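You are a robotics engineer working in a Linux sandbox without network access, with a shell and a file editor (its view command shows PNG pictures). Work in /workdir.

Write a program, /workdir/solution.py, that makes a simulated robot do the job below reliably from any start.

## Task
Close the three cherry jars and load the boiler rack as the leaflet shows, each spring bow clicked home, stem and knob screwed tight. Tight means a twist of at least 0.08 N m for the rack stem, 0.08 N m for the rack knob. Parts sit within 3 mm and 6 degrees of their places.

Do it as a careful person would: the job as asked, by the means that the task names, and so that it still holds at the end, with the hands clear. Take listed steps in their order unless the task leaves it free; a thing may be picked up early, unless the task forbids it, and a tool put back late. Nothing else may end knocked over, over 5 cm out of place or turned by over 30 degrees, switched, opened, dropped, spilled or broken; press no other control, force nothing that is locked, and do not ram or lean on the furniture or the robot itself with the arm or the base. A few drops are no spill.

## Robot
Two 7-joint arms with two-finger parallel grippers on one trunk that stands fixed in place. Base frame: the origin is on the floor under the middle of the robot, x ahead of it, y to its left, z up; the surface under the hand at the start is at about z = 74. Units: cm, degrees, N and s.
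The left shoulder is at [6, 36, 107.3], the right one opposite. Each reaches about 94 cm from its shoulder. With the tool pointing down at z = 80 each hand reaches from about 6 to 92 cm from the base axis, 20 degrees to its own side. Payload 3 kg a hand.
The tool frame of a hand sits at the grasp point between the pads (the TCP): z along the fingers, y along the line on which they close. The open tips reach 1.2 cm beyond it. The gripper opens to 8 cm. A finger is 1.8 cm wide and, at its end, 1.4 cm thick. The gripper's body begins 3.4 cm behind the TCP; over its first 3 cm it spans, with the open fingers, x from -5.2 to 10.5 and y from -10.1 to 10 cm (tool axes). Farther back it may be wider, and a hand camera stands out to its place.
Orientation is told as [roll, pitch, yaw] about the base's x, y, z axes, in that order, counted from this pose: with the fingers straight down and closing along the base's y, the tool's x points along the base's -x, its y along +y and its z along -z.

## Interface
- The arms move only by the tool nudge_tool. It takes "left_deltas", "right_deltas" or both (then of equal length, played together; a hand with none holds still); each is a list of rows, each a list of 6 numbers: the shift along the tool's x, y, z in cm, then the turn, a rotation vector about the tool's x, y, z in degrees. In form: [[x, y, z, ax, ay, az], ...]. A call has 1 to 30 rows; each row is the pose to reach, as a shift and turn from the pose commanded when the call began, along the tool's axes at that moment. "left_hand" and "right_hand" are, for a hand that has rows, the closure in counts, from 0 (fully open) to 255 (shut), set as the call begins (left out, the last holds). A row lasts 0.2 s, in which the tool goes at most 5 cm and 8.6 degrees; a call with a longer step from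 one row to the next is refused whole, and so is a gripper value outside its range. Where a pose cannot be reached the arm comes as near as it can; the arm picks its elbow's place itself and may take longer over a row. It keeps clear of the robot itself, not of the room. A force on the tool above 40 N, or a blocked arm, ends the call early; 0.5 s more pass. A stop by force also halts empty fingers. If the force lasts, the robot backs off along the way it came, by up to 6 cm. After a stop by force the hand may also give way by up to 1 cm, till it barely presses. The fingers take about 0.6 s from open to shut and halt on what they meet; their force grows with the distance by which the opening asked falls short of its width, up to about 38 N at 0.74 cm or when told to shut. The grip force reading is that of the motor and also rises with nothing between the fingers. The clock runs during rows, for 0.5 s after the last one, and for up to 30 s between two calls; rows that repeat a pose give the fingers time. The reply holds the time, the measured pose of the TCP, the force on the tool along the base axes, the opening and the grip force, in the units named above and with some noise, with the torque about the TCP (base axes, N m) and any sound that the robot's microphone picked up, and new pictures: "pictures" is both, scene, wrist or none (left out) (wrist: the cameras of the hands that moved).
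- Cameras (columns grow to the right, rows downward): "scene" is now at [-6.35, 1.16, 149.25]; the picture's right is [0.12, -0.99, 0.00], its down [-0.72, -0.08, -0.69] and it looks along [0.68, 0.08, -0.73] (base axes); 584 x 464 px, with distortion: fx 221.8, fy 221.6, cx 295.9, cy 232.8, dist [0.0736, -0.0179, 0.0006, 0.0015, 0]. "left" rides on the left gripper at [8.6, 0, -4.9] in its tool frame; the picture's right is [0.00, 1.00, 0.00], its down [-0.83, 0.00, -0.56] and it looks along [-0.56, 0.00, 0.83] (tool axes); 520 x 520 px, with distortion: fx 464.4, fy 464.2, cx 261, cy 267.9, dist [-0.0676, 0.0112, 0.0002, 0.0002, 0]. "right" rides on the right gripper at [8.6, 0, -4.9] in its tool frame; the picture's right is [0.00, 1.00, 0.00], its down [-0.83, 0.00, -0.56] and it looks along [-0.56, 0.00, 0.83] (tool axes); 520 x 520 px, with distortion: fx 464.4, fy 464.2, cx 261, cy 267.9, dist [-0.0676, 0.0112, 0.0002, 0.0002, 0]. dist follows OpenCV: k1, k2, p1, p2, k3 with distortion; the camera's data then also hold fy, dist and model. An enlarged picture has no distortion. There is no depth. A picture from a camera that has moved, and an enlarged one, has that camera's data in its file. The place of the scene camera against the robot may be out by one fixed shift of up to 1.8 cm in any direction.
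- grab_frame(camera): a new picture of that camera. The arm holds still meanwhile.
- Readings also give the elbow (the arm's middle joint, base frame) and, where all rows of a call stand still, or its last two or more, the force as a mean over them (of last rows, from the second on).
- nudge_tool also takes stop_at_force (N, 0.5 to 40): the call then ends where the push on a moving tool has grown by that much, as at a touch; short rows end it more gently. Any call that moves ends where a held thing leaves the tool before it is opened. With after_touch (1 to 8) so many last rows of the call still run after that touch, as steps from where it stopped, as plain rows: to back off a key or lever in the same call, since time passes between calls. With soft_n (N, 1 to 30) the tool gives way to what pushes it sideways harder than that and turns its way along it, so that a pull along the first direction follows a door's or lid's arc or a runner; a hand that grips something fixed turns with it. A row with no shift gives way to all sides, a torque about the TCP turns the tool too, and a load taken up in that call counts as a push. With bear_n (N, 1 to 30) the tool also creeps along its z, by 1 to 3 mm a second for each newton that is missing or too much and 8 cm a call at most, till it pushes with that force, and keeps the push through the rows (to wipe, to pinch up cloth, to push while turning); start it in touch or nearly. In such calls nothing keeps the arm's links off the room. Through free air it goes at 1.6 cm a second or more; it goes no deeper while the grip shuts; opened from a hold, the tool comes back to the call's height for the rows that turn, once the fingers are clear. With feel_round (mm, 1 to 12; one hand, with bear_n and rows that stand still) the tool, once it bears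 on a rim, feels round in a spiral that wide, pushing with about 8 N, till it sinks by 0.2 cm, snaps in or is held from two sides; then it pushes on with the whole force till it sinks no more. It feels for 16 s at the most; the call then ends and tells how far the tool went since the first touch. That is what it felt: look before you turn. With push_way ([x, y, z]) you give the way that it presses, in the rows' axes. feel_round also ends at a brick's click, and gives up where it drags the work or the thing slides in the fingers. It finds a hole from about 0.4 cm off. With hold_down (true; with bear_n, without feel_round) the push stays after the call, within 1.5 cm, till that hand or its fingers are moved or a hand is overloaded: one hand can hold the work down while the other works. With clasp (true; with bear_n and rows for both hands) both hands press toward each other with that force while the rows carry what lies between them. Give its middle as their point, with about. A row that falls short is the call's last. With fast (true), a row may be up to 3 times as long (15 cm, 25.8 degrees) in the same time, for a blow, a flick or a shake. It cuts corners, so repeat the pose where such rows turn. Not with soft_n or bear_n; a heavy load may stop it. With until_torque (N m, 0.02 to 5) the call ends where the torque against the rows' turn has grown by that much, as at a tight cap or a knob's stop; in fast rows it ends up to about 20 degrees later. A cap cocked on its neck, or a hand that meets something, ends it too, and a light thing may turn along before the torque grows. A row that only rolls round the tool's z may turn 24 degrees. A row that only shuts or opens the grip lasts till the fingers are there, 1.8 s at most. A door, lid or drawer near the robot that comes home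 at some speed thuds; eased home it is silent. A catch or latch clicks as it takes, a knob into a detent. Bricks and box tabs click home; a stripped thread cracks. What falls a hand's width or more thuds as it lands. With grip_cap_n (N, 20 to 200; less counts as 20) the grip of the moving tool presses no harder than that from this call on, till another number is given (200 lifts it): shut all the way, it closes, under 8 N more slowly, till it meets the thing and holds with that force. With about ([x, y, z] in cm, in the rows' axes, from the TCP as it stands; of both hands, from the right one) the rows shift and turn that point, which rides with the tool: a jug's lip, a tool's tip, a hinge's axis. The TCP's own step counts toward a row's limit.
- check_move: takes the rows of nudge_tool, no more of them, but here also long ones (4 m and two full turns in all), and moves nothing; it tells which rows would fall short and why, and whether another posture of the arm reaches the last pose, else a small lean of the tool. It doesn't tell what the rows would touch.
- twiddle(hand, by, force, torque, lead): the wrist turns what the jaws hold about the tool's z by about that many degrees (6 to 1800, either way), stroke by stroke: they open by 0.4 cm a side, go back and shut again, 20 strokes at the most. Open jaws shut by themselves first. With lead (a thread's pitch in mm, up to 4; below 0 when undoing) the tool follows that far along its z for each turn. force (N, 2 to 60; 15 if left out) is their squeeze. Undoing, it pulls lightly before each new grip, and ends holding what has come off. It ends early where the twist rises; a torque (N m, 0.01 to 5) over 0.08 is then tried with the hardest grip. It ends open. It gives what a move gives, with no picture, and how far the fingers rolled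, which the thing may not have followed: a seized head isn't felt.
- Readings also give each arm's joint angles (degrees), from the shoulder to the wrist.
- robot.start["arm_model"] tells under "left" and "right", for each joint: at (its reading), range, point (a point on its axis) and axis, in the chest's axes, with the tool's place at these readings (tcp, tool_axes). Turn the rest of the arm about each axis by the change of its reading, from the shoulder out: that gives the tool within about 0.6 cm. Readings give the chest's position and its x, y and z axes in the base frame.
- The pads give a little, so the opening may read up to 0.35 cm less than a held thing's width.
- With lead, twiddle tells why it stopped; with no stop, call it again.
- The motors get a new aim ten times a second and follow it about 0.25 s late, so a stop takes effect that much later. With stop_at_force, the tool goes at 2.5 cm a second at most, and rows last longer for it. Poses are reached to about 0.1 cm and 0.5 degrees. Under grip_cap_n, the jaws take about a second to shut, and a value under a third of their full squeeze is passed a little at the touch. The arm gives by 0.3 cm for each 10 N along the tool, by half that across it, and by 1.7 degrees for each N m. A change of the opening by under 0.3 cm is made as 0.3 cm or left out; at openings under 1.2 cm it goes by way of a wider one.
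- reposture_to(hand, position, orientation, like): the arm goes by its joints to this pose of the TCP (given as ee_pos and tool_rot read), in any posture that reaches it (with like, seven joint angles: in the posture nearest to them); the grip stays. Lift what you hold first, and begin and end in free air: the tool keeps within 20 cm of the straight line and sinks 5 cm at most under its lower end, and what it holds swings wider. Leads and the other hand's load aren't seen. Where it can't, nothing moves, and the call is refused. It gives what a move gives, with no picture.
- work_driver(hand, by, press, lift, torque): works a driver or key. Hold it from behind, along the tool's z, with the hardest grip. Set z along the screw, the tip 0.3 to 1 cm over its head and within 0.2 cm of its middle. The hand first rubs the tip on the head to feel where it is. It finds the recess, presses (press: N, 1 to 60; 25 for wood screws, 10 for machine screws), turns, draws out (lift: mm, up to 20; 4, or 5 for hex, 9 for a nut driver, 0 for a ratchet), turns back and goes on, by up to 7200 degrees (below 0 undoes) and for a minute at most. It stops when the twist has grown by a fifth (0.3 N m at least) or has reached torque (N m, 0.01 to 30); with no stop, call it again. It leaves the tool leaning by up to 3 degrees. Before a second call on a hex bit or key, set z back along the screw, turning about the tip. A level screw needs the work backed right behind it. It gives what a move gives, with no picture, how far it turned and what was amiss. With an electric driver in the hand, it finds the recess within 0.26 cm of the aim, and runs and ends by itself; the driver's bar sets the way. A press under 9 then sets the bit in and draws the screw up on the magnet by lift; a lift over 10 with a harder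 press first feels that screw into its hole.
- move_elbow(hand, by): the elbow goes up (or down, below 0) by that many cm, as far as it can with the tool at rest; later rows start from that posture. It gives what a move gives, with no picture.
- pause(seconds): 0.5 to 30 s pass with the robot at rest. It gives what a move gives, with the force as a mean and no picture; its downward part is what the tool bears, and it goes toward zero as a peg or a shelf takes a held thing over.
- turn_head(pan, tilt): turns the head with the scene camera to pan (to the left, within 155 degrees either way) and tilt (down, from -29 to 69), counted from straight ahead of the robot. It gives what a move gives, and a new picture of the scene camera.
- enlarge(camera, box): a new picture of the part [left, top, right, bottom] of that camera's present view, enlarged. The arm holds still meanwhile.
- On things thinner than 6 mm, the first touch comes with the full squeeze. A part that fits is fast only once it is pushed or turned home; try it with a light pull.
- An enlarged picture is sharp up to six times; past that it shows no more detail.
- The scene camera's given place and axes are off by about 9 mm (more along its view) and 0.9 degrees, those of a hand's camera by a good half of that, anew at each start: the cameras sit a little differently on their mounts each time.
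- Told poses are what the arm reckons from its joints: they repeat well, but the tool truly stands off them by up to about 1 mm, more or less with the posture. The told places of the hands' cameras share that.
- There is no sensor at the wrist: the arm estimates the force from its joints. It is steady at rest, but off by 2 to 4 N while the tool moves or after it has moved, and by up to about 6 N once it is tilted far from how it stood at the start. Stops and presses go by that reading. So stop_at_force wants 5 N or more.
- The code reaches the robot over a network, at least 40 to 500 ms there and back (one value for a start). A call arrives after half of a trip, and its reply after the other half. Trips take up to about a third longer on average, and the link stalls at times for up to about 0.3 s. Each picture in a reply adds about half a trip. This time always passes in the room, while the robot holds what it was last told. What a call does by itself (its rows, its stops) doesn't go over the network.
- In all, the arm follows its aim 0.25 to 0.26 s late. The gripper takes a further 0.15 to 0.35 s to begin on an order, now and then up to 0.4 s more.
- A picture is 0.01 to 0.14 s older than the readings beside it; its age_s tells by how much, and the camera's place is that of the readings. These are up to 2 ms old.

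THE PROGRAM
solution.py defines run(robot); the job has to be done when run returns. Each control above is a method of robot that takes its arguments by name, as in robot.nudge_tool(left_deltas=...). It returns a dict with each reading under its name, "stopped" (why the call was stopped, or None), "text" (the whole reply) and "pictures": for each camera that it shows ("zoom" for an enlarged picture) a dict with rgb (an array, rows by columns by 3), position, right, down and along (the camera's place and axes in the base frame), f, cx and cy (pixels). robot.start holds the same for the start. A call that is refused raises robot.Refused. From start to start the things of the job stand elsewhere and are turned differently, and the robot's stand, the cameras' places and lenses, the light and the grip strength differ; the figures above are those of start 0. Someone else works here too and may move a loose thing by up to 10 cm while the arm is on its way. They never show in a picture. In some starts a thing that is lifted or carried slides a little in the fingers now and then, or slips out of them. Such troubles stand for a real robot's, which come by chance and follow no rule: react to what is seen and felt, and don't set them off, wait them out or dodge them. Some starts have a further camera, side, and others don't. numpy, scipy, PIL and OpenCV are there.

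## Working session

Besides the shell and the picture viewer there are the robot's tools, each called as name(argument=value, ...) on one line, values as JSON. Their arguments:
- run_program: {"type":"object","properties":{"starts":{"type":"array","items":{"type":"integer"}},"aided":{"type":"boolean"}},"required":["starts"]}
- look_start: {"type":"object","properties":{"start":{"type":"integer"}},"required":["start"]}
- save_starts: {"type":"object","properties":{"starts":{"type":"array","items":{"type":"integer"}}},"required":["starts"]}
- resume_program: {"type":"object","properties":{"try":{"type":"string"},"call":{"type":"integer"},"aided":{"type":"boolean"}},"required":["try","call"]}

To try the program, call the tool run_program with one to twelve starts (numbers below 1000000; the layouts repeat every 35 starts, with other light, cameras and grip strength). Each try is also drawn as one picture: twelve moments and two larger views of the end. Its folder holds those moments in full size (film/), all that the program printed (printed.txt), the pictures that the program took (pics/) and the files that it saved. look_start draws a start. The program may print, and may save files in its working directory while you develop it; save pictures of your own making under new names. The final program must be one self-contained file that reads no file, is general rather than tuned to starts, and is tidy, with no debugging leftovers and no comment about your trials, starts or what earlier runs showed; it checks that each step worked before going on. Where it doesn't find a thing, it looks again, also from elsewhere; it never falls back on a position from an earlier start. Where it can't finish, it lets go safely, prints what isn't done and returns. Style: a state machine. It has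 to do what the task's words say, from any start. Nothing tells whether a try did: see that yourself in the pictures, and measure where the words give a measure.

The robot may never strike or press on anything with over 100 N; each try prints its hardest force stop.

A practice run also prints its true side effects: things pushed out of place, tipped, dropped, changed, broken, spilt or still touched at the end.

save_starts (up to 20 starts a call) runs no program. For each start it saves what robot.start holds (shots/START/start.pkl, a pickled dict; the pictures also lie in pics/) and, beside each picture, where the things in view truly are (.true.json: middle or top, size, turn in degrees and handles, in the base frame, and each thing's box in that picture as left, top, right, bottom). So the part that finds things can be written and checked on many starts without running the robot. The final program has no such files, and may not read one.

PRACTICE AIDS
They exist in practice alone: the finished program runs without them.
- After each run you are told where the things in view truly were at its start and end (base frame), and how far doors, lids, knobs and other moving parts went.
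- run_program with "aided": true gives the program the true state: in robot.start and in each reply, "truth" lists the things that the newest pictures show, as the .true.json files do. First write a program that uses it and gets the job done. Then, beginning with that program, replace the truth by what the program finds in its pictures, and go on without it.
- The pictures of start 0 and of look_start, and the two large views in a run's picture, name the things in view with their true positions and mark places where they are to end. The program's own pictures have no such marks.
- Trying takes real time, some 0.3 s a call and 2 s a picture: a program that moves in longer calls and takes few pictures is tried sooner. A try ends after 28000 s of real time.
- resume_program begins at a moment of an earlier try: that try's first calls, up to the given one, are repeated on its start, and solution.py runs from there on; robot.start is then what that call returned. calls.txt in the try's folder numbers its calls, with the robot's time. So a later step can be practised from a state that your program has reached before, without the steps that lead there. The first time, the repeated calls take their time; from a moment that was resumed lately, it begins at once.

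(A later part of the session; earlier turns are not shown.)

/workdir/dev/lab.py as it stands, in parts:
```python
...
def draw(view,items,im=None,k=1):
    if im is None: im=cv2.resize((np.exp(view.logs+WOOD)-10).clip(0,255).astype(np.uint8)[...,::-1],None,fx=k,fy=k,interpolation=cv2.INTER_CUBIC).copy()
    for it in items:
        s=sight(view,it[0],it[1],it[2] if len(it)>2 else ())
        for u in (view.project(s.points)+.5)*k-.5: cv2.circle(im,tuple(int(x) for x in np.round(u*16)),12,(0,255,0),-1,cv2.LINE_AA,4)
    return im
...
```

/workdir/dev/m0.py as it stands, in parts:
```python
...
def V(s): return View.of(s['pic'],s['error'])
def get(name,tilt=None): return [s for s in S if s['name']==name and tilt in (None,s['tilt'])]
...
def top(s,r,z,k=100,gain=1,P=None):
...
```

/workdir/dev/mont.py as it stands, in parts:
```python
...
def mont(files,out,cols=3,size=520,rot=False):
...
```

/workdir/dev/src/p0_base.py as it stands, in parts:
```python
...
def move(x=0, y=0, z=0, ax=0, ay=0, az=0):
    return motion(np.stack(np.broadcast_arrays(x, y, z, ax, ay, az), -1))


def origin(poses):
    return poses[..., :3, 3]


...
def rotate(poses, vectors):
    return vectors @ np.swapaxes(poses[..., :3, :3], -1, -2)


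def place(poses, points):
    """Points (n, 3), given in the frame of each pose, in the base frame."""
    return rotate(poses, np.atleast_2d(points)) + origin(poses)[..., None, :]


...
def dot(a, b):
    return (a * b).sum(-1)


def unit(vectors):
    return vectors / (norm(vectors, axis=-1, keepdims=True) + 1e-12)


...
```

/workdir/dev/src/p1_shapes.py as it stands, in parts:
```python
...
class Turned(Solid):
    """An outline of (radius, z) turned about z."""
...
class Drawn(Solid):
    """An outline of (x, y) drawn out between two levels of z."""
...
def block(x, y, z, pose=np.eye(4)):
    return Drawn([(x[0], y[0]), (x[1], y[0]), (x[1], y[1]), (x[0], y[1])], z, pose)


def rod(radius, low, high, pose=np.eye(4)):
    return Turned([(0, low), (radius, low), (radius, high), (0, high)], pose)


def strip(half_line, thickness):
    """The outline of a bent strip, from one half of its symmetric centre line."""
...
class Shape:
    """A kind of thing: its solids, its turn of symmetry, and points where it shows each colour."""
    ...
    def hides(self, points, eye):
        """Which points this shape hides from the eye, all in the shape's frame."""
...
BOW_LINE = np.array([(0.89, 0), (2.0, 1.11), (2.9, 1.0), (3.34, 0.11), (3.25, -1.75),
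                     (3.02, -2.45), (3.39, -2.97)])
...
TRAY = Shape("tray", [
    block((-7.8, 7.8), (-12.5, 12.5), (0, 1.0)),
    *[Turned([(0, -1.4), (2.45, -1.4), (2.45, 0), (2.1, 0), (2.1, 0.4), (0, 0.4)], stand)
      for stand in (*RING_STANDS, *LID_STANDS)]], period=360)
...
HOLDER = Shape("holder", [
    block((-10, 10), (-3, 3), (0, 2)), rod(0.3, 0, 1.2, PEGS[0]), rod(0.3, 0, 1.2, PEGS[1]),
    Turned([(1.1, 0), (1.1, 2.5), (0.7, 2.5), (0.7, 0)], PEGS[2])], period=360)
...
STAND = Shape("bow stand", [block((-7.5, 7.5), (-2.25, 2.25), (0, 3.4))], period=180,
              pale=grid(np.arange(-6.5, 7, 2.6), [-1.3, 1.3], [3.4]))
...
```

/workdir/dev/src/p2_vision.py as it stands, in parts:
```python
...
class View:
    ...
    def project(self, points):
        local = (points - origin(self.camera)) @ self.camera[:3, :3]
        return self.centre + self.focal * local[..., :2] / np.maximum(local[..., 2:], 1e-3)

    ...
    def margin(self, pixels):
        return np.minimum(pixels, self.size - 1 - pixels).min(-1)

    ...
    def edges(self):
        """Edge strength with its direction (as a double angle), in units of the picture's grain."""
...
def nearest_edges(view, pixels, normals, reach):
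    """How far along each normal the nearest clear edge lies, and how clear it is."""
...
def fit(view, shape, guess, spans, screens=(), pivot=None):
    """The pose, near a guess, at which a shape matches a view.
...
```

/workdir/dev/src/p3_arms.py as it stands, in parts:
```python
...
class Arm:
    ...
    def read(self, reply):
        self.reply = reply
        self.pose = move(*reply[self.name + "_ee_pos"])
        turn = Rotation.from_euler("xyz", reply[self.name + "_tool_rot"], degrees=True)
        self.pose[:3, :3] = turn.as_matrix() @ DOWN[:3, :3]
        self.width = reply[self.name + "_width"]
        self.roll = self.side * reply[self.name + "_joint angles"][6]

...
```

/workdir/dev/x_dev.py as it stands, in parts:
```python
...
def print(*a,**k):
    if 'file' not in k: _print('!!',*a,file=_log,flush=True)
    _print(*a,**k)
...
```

View /tmp/a.png

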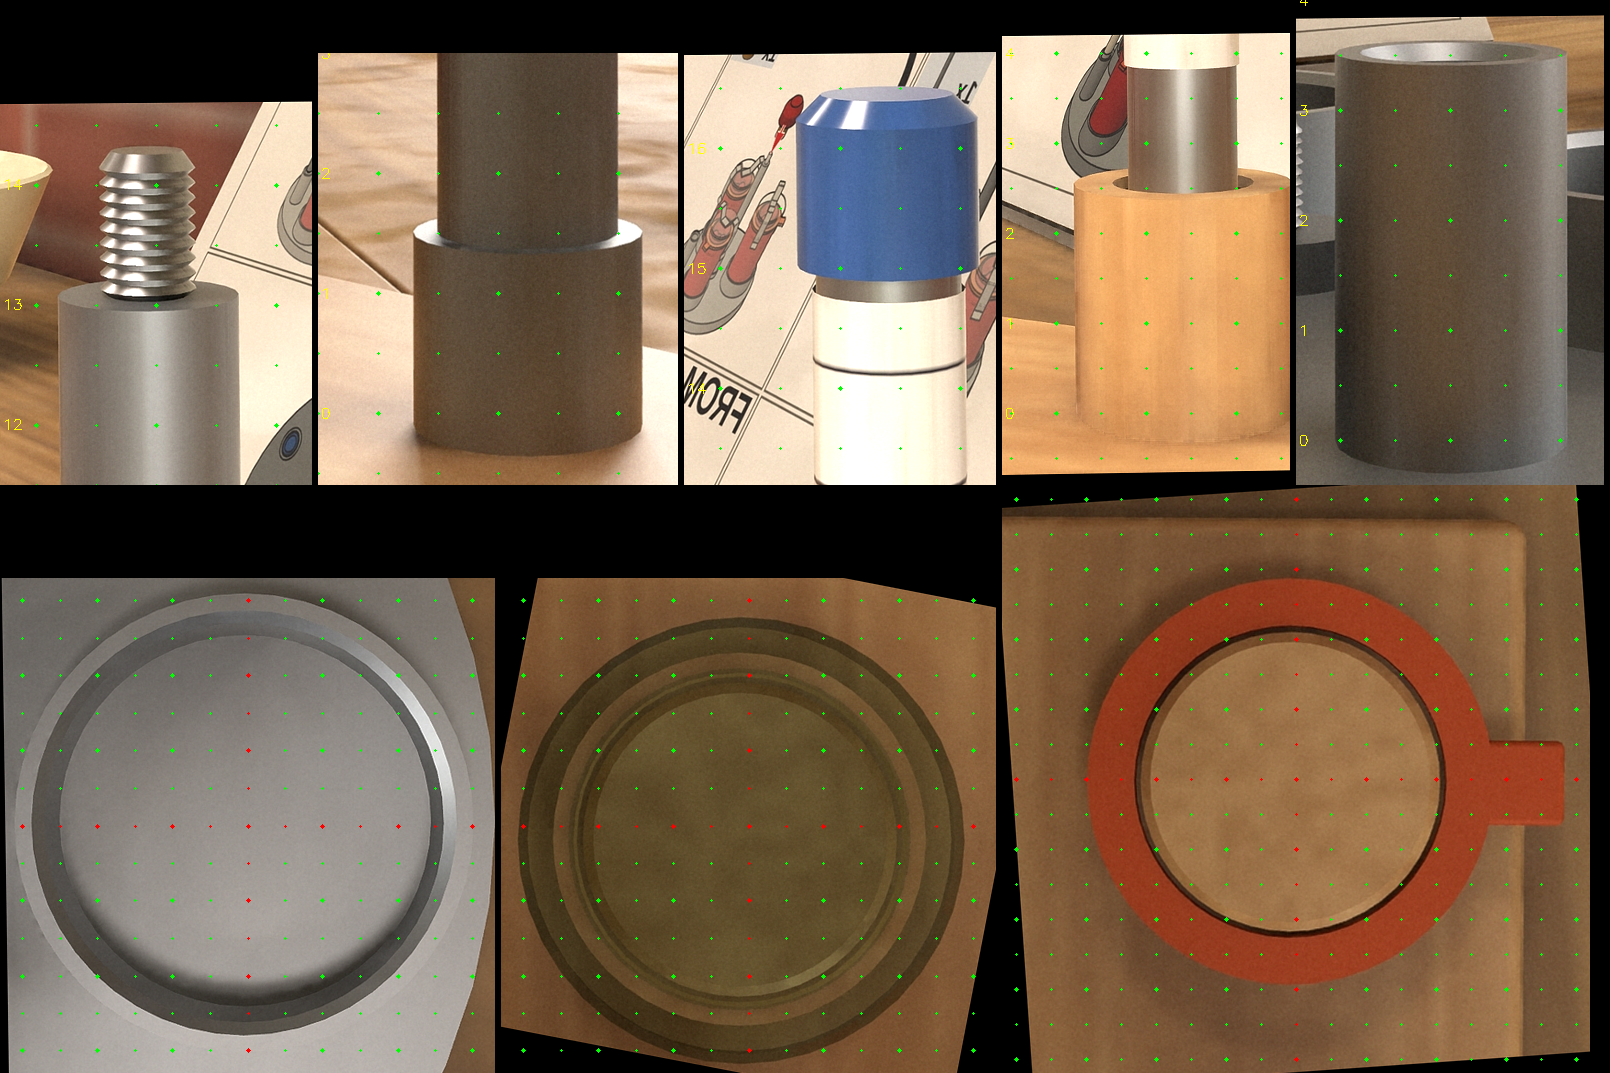

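```bash
cd /workdir; cat > dev/ba.py <<'E'
exec(open('/workdir/dev/m0.py').read())
def raw_edges(solids,eye,sp):
    P=[];W=[]
    for so in solids:
        for l,w in so.edges(place(inv(so.pose),eye)[0],sp): P.append(place(so.pose,l)); W.append(rotate(so.pose,w))
    return np.vstack(P),np.vstack(W)
def ba(shots,build,x0,names=None,clear=False,sp=.0731,turn=0,show_=True,sig=.08,prior=.15,k=1):
    x=np.array(x0,float); x0=x.copy(); Vs=[V(s) for s in shots]; D=np.zeros((len(shots),4))
    sh=Shape('t',build(x))
    for i,(s,v) in enumerate(zip(shots,Vs)):
        f=fit(v,sh,s['pose'],[.5,.5,.3,0,0,0]); d=origin(f.pose-s['pose']); w=unit(origin(s['pose']-v.camera)); D[i,:3]=d-w*(d@w)
    for reach in (6,5,4,3,3,2,2,2):
        sh=Shape('t',build(x)); A=[];B=[];Wt=[]
        for i,(s,v) in enumerate(zip(shots,Vs)):
            P=move(*D[i,:3])@s['pose']@move(az=D[i,3]); eye=place(inv(P),origin(v.camera))[0]
            p,w=raw_edges(sh.solids,eye,sp); m=v.margin(v.project(place(P,p)))>5
            if not clear: m&=~sh.hides(p,eye)
            u=v.project(place(P,p[m])); n=unit(v.project(place(P,p[m]+.01*w[m]))-u)[:,::-1]*[-1,1]
            g,c=nearest_edges(v,u,n,reach); J=np.zeros((m.sum(),len(x)+D.size))
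            for j in range(len(x)):
                for e in (1e-4,-1e-4):
                    y=x.copy(); y[j]+=e; q=raw_edges(build(y),eye,sp)[0]
                    if len(q)==len(p): J[:,j]=dot(v.project(place(P,q[m]))-u,n)/e; break
            for j in range(4):
                Q=move(*np.eye(4)[j,:3]*1e-3)@P@move(az=1e-3*(j==3)); J[:,len(x)+4*i+j]=dot(v.project(place(Q,p[m]))-u,n)/1e-3
            A.append(J);B.append(g);Wt.append(c/(1+(2*g/reach)**2)**2*.1)
        A,B,Wt=np.vstack(A),np.hstack(B),np.hstack(Wt)
        pr=np.r_[np.full(len(x),1/prior**2),np.tile([1/sig**2]*3+[1/(turn+1e-3)**2],len(shots))]
        Dm=D-np.r_[D[:,:2].mean(0),0,0]
        H=A.T*Wt@A+np.diag(pr); d=np.linalg.solve(H,A.T@(Wt*B)-pr*np.r_[x-x0,Dm.ravel()]); x+=d[:len(x)]; D+=d[len(x):].reshape(-1,4)
    sd=np.sqrt(np.diag(inv(H)))[:len(x)]
    print(' '.join(f'{n}={a:.3f}±{b:.2f}' for n,a,b in zip(names.split(),x,sd))); print('  shifts',' '.join(str(d[:3+bool(turn)]) for d in D))
    ims=[]
    for i,(s,v) in enumerate(zip(shots,Vs)):
        P=move(*D[i,:3])@s['pose']@move(az=D[i,3]); eye=place(inv(P),origin(v.camera))[0]; p,w=raw_edges(build(x),eye,.15)
        if not clear: p=p[~Shape('t',build(x)).hides(p,eye)]
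        im=(s['pic']['rgb'][...,::-1]*1.3).clip(0,255).astype(np.uint8).copy()
        for u in v.project(place(P,p)): cv2.circle(im,tuple(int(a) for a in np.round(u*16)),14,(0,255,0),-1,cv2.LINE_AA,4)
        ims.append(im[::-1,::-1])
    return ims
E
cat > /tmp/m2.py <<'E'
exec(open('/workdir/dev/ba.py').read())
a=ba(get('collar'),lambda x:[Turned([(x[0],0),(x[0],x[1]),(x[2],x[1]),(x[3],x[4]),(x[3],0)])],[3.05,1.6,2.83,2.65,1.42],'ro h rc ri hc')
b=ba(get('socket'),lambda x:[Turned([(x[0],0),(x[0],x[1]),(x[2],x[1]),(x[3],x[4]),(x[3],0)])],[1.05,3.5,.82,.67,3.35],'ro h rc ri hc')
c=ba(get('boss'),lambda x:[rod(x[0],1.2,x[1]),Turned([(0,x[1]),(x[2],x[1]),(x[2],x[3]),(x[4],x[5]),(0,x[5])])],[1.1,1.8,.39,3.05,.29,3.2],'r h rs hs rt ht')
d=ba(get('knob'),lambda x:[Turned([(0,0),(x[0],0),(x[0],x[1]),(x[2],x[3]),(x[4],x[5]),(x[6],x[7]),(0,x[7])])],[1.0,1.5,1.9,1.95,2.0,3.3,1.2,4.2],'r0 h0 r1 h1 r2 h2 r3 h3')
e=ba(get('ring'),lambda x:[Turned([(x[0],0),(x[1],0),(x[1],x[2]),(x[0],x[2])]),block((2.85,x[3]),(-x[4],x[4]),(0,x[2])),Turned([(0,-x[9]),(x[5],-x[9]),(x[5],0),(x[6],0),(x[6],.25),(x[7],x[8]),(0,x[8])])],[2.22,2.9,.22,3.9,.6,2.45,2.12,2.0,.4,1.4],'ri ro t tab w ped boss bosst h foot',turn=2)
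mont(a[:3]+b[1:3]+c[1:3]+d[1:4]+e[1:3],'/tmp/a.png',4,420)
E
python3 /tmp/m2.py
```

```text
ro=3.056±0.00 h=1.607±0.00 rc=2.831±0.00 ri=2.679±0.00 hc=1.451±0.00
  shifts [ 0.04  0.05 -0.  ] [0.03 0.06 0.02] [0.07 0.06 0.03] [ 0.46  0.21 -0.02] [0.11 0.16 0.  ] [-0.01  0.09 -0.06] [-0.07  0.02  0.02] [0.01 0.07 0.01] [-0.1   0.06 -0.03]
ro=1.052±0.00 h=3.516±0.01 rc=0.825±0.00 ri=0.673±0.00 hc=3.361±0.01
  shifts [-0.03  0.06  0.01] [0.09 0.02 0.04] [-0.02  0.04 -0.02] [0.01 0.02 0.01]
r=1.105±0.00 h=1.797±0.01 rs=0.398±0.00 hs=3.032±0.02 rt=0.301±0.00 ht=3.205±0.01
  shifts [-0.    0.04  0.04] [0.06 0.04 0.  ] [-0.03  0.05 -0.03]
r0=1.004±0.01 h0=1.490±0.01 r1=1.891±0.01 h1=1.981±0.01 r2=1.977±0.00 h2=3.317±0.01 r3=1.199±0.00 h3=4.191±0.01
  shifts [-0.17 -0.02 -0.04] [-0.1   0.01  0.02] [-0.14 -0.05  0.05] [-0.15  0.01  0.09]
ri=2.221±0.01 ro=2.891±0.01 t=0.247±0.00 tab=3.902±0.01 w=0.607±0.01 ped=2.411±0.01 boss=2.133±0.00 bosst=1.976±0.01 h=0.401±0.01 foot=1.401±0.01
  shifts [ 0.09  0.02  0.02 -0.44] [ 0.09  0.01 -0.02 -0.24] [ 0.02  0.03  0.05 -0.36] [ 0.    0.07  0.05 -0.03]
```

View /tmp/a.png

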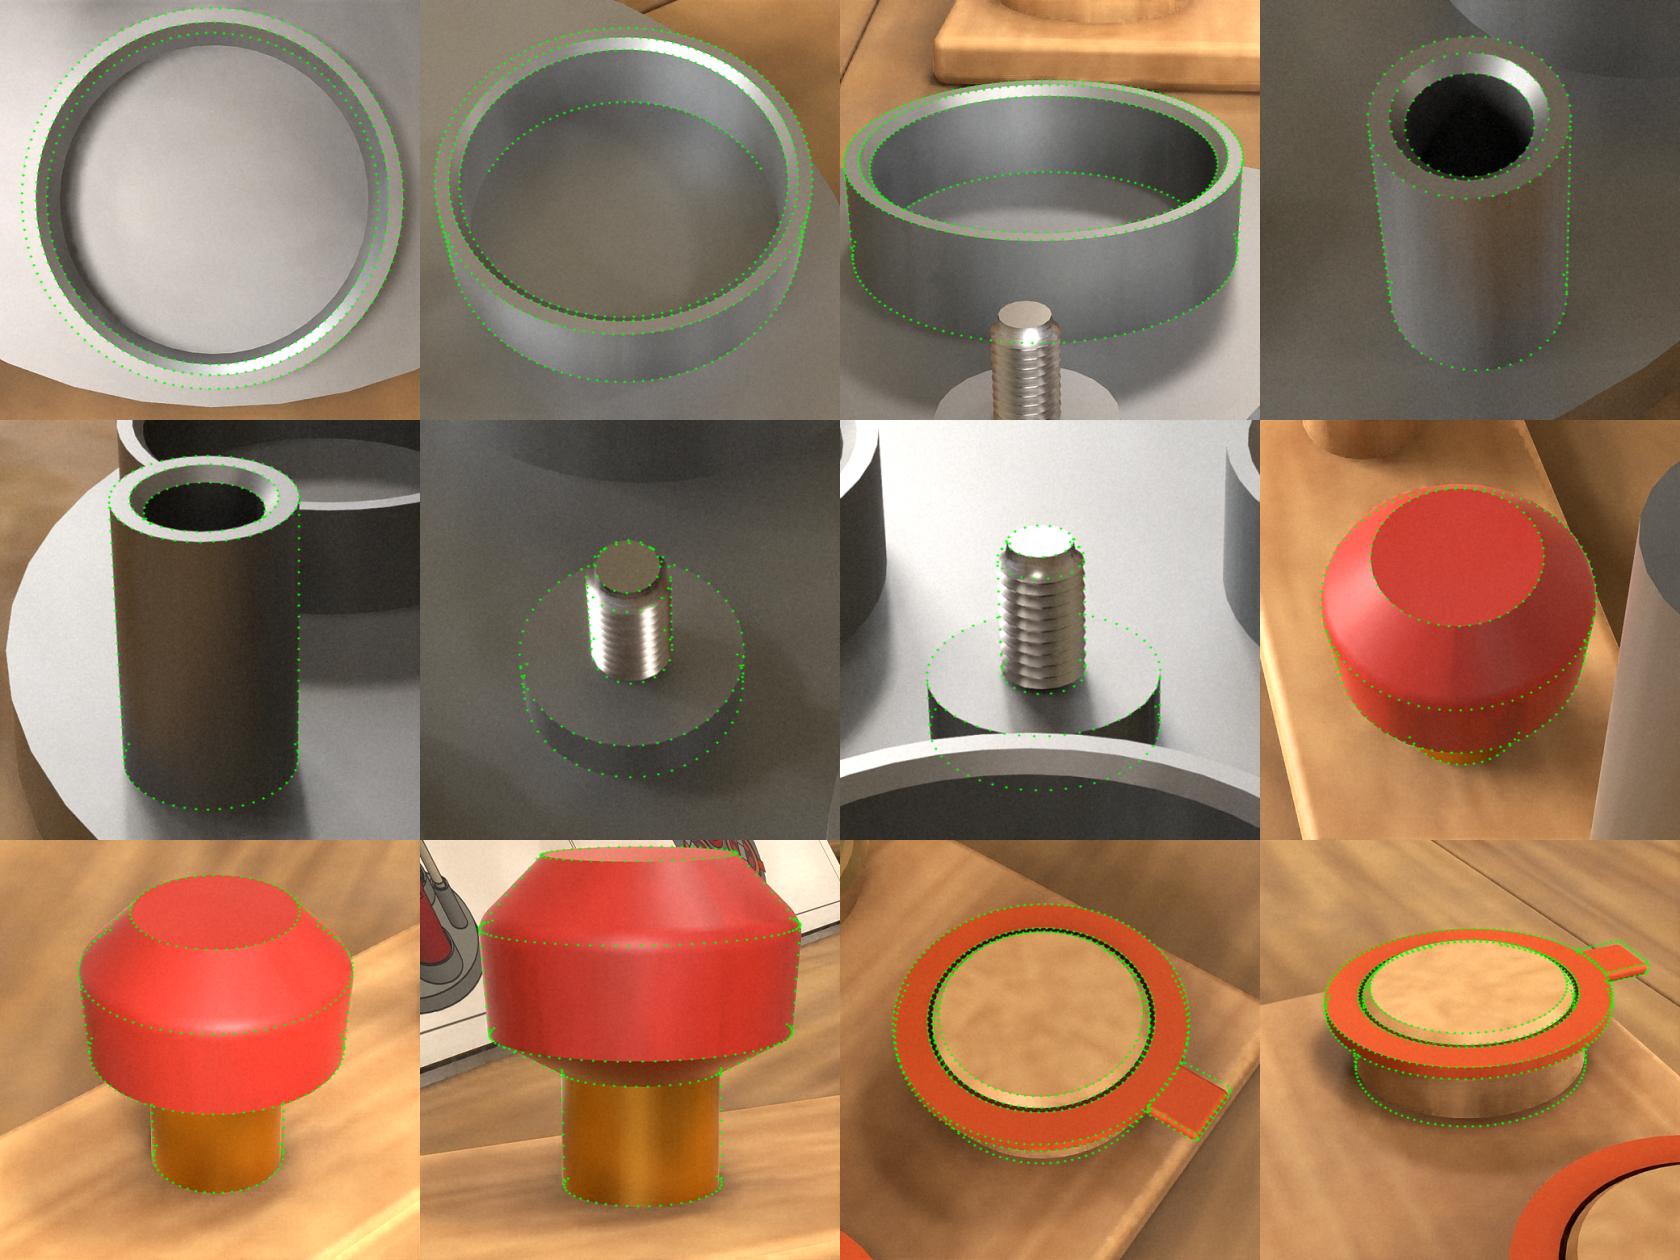

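```bash
cd /workdir
cat > /tmp/m2.py <<'E'
exec(open('/workdir/dev/ba.py').read())
def rack(x):
    return [rod(x[0],0,1.2),rod(1.1,1.2,1.8),Turned([(1.05,0),(1.05,3.5),(.825,3.5),(.675,3.35),(.675,0)],move(az=x[3])@move(x[1],0,1.2)),
      *[Turned([(3.05,0),(3.05,1.6),(2.83,1.6),(2.68,1.45),(2.68,0)],move(az=a)@move(x[2],0,1.2)) for a in (60,180,-60)]]
a=ba(get('rack'),rack,[9.2,7.3,5.57,0],'disc sock coll ang',turn=2,sp=.2)
jar=lambda x:[Turned([(0,0),(x[0],0),(x[1],x[2]),(x[3],x[4]),(x[3],x[5]),(x[6],x[5]),(x[6],x[7]),(x[8],8.2),(x[9],8.2),(x[9],x[14]),(x[13],6.5),(0,6.5)]),Turned([(0,x[10]),(x[11],x[10]),(x[12],x[15]),(0,x[15])])]
b=ba(get('jar'),jar,[2.5,2.65,6.5,2.9,6.7,7.4,2.1,8.1,2.0,1.8,.5,2.2,2.32,2.38,7.4,6.1],'r0 r1 z1 rf zf0 zf1 rn zn rtop rin zl0 rl0 rl1 rsh zsh zl1',clear=True)
lid=lambda x:[Turned([(x[0],0),(x[0],x[1]),(x[2],1.2),(0,1.2),(0,x[3]),(x[4],x[3]),(x[4],x[5]),(x[6],0)]),Turned([(0,-x[11]),(x[7],-x[11]),(x[7],0),(x[8],0),(x[8],.25),(x[9],x[10]),(0,x[10])])]
c=ba(get('lid'),lid,[2.9,1.05,2.75,.6,2.21,.15,2.35,2.55,2.13,1.98,.4,1.25],'r h rt cav rc zc rch ped boss bt bh foot',clear=True)
mont(a+b+c,'/tmp/a.png',4,430)
E
python3 /tmp/m2.py
```

```text
disc=9.205±0.01 sock=7.318±0.01 coll=5.605±0.01 ang=0.045±0.08
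  shifts [ 0.07  0.12 -0.04 -0.5 ] [ 0.08  0.11 -0.01 -0.4 ] [-0.05  0.03 -0.06 -0.07]
r0=2.498±0.01 r1=2.716±0.00 z1=6.496±0.01 rf=2.899±0.00 zf0=6.745±0.01 zf1=7.394±0.00 rn=2.137±0.00 zn=8.080±0.01 rtop=2.018±0.00 rin=1.831±0.00 zl0=0.466±0.01 rl0=2.218±0.01 rl1=2.315±0.00 rsh=2.385±0.01 zsh=7.386±0.01 zl1=6.090±0.01
  shifts [ 0.04 -0.04 -0.02] [0.   0.06 0.01] [-0.01  0.03  0.01] [-0.07  0.02  0.1 ]
r=2.904±0.00 h=1.046±0.00 rt=2.749±0.00 cav=0.629±0.01 rc=2.218±0.00 zc=0.130±0.01 rch=2.345±0.00 ped=2.557±0.00 boss=2.127±0.00 bt=1.973±0.00 bh=0.398±0.00 foot=1.205±0.00
  shifts [0.13 0.17 0.01] [ 0.15  0.14 -0.02] [0.08 0.13 0.04] [0.04 0.14 0.02]
```

View /tmp/a.png

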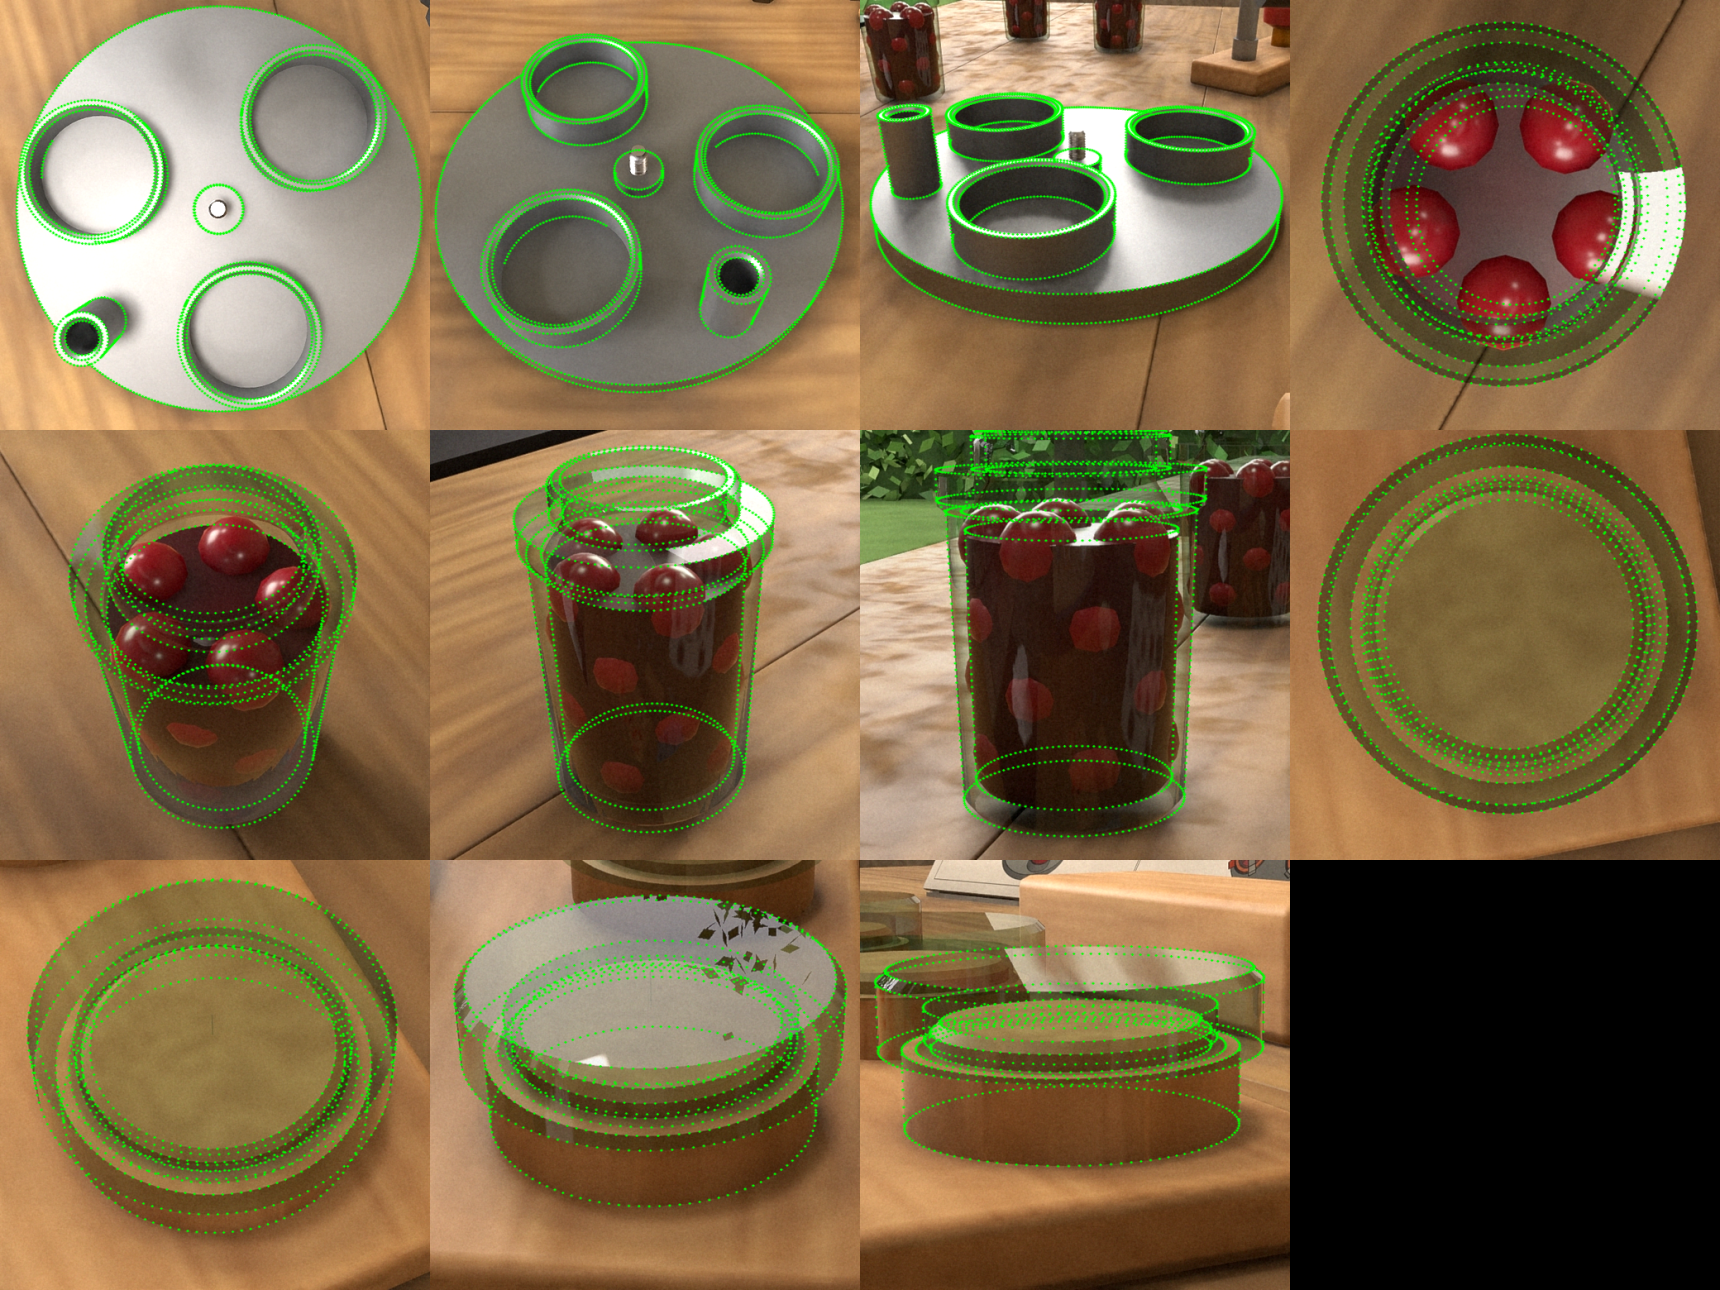

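```bash
cd /workdir
cat > /tmp/m2.py <<'E'
exec(open('/workdir/dev/ba.py').read())
st=lambda x:[Turned([(0,0),(x[0],0),(x[0],x[1]),(x[2],x[3]),(x[2],x[4]),(x[5],x[4]),(x[5],14.05),(x[6],14.2),(0,14.2)])]
a=ba(get('stemtop')+get('stemfoot'),st,[.95,1.6,.75,1.7,13,.39,.29],'rf hf r hc h rs rt')
th=lambda x:[Turned([(0,0),(x[0],0),(x[0],x[1]),(x[2],x[1]),(x[2],x[3]),(x[0],x[3]),(x[0],x[4]),(x[5],x[4]),(x[5],x[6]),(x[7],16.4),(0,16.4)])]
b=ba(get('thermotop'),th,[.6,3.85,.63,14.75,14.95,.75,16.15,.55],'r z0 rw z1 zc rc zs rt')
def bow(x): return [Drawn(strip(x[:14].reshape(7,2)*np.r_[1,0,np.ones(12)].reshape(7,2),x[14]),(-x[15],x[15]),move(ax=90))]
B=[p for n,p in WW if n=='bow'][0]; sb=[dict(s,pose=B) for s in get('bow')]
from copy import copy
c=ba([dict(s,pose=B@move(ax=-90)) for s in sb],lambda x:[Drawn(strip(x[:14].reshape(7,2)*np.r_[1,0,np.ones(12)].reshape(7,2),x[14]),(-x[15],x[15]),move(ax=180)@move(ax=0)) if 0 else Drawn(strip(x[:14].reshape(7,2)*np.r_[1,0,np.ones(12)].reshape(7,2),x[14]),(-x[15],x[15]),move(ax=180))],np.r_[BOW_LINE.ravel(),.12,.6],'x0 z0 x1 z1 x2 z2 x3 z3 x4 z4 x5 z5 x6 z6 t w',turn=2)
mont(c,'/tmp/a.png',3,570)
E
python3 /tmp/m2.py
```

```text
rf=0.949±0.00 hf=1.604±0.01 r=0.750±0.00 hc=1.706±0.01 h=13.009±0.01 rs=0.401±0.00 rt=0.299±0.00
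  shifts [-0.08  0.05 -0.  ] [-0.06 -0.    0.04] [-0.08  0.01  0.06] [-0.04  0.01  0.04] [-0.23 -0.06 -0.06] [-0.23 -0.08 -0.08]
r=0.610±0.01 z0=3.850±0.15 rw=0.614±0.00 z1=14.772±0.01 zc=14.993±0.01 rc=0.749±0.00 zs=16.195±0.01 rt=0.548±0.00
  shifts [ 0.19  0.4  -0.01] [0.27 0.38 0.05] [0.24 0.34 0.15]
x0=0.886±0.01 z0=0.000±0.15 x1=2.008±0.01 z1=1.100±0.01 x2=2.890±0.01 z2=1.001±0.01 x3=3.347±0.01 z3=0.115±0.01 x4=3.250±0.01 z4=-1.788±0.02 x5=3.071±0.01 z5=-2.465±0.01 x6=3.409±0.01 z6=-2.985±0.01 t=0.159±0.00 w=0.581±0.00
  shifts [0.04 0.04 0.01 0.05] [ 0.06 -0.03  0.02 -0.06] [ 0.02  0.01 -0.03 -0.03]
```

View /tmp/a.png

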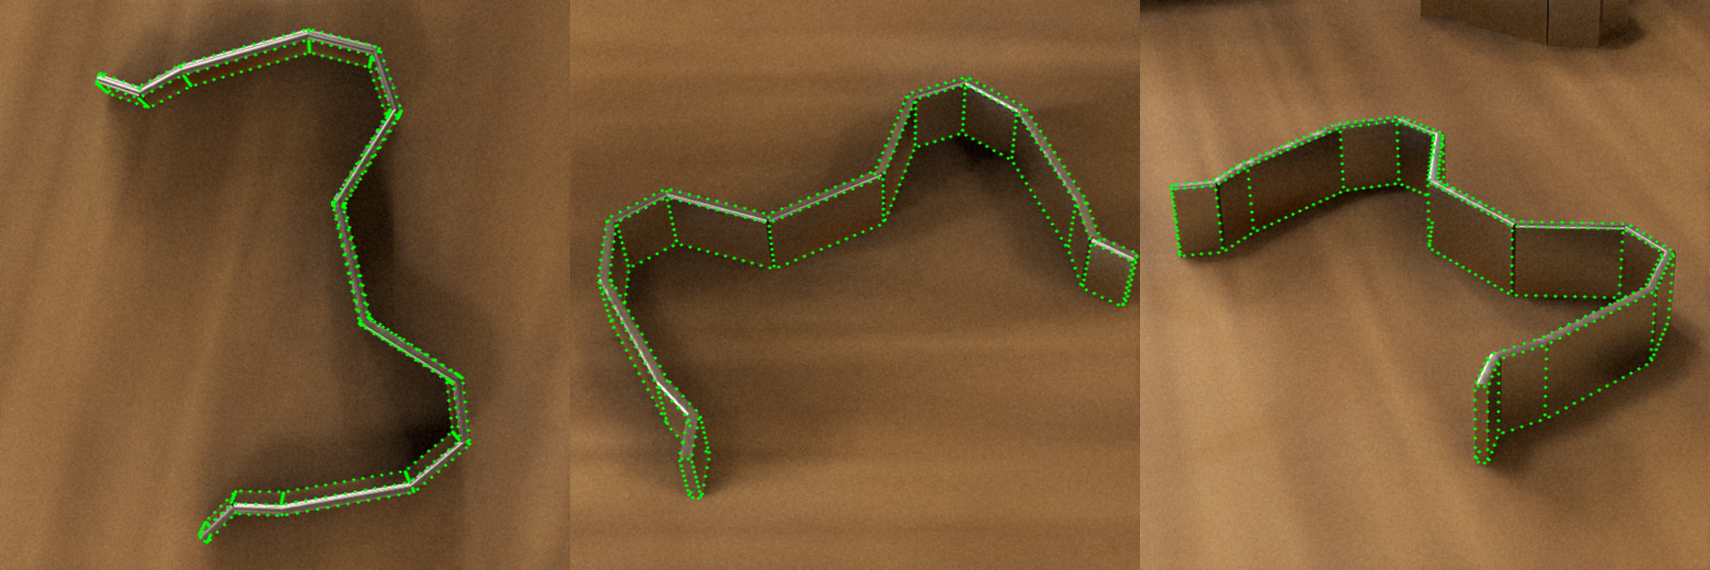

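```bash
cd /workdir; cat > /tmp/m1.py <<'E'
exec(open('/workdir/dev/m0.py').read())
def ov(s,sh):
    return draw(V(s),[(sh,s['pose'])],k=1)[::-1,::-1]
a=[top(get('stand',34)[0],9,3.4,30,1.2),top(get('tray',34)[0],14,1.2,20,1.2),top(get('holder',34)[0],12,2,24,1.2)]
b=[ov(get('stand',-30)[0],STAND),ov(get('tray',-30)[0],TRAY),ov(get('holder',-30)[0],HOLDER)]
mont(a+b,'/tmp/a.png',3,570)
E
python3 /tmp/m1.py
```

```text
(no output)
```

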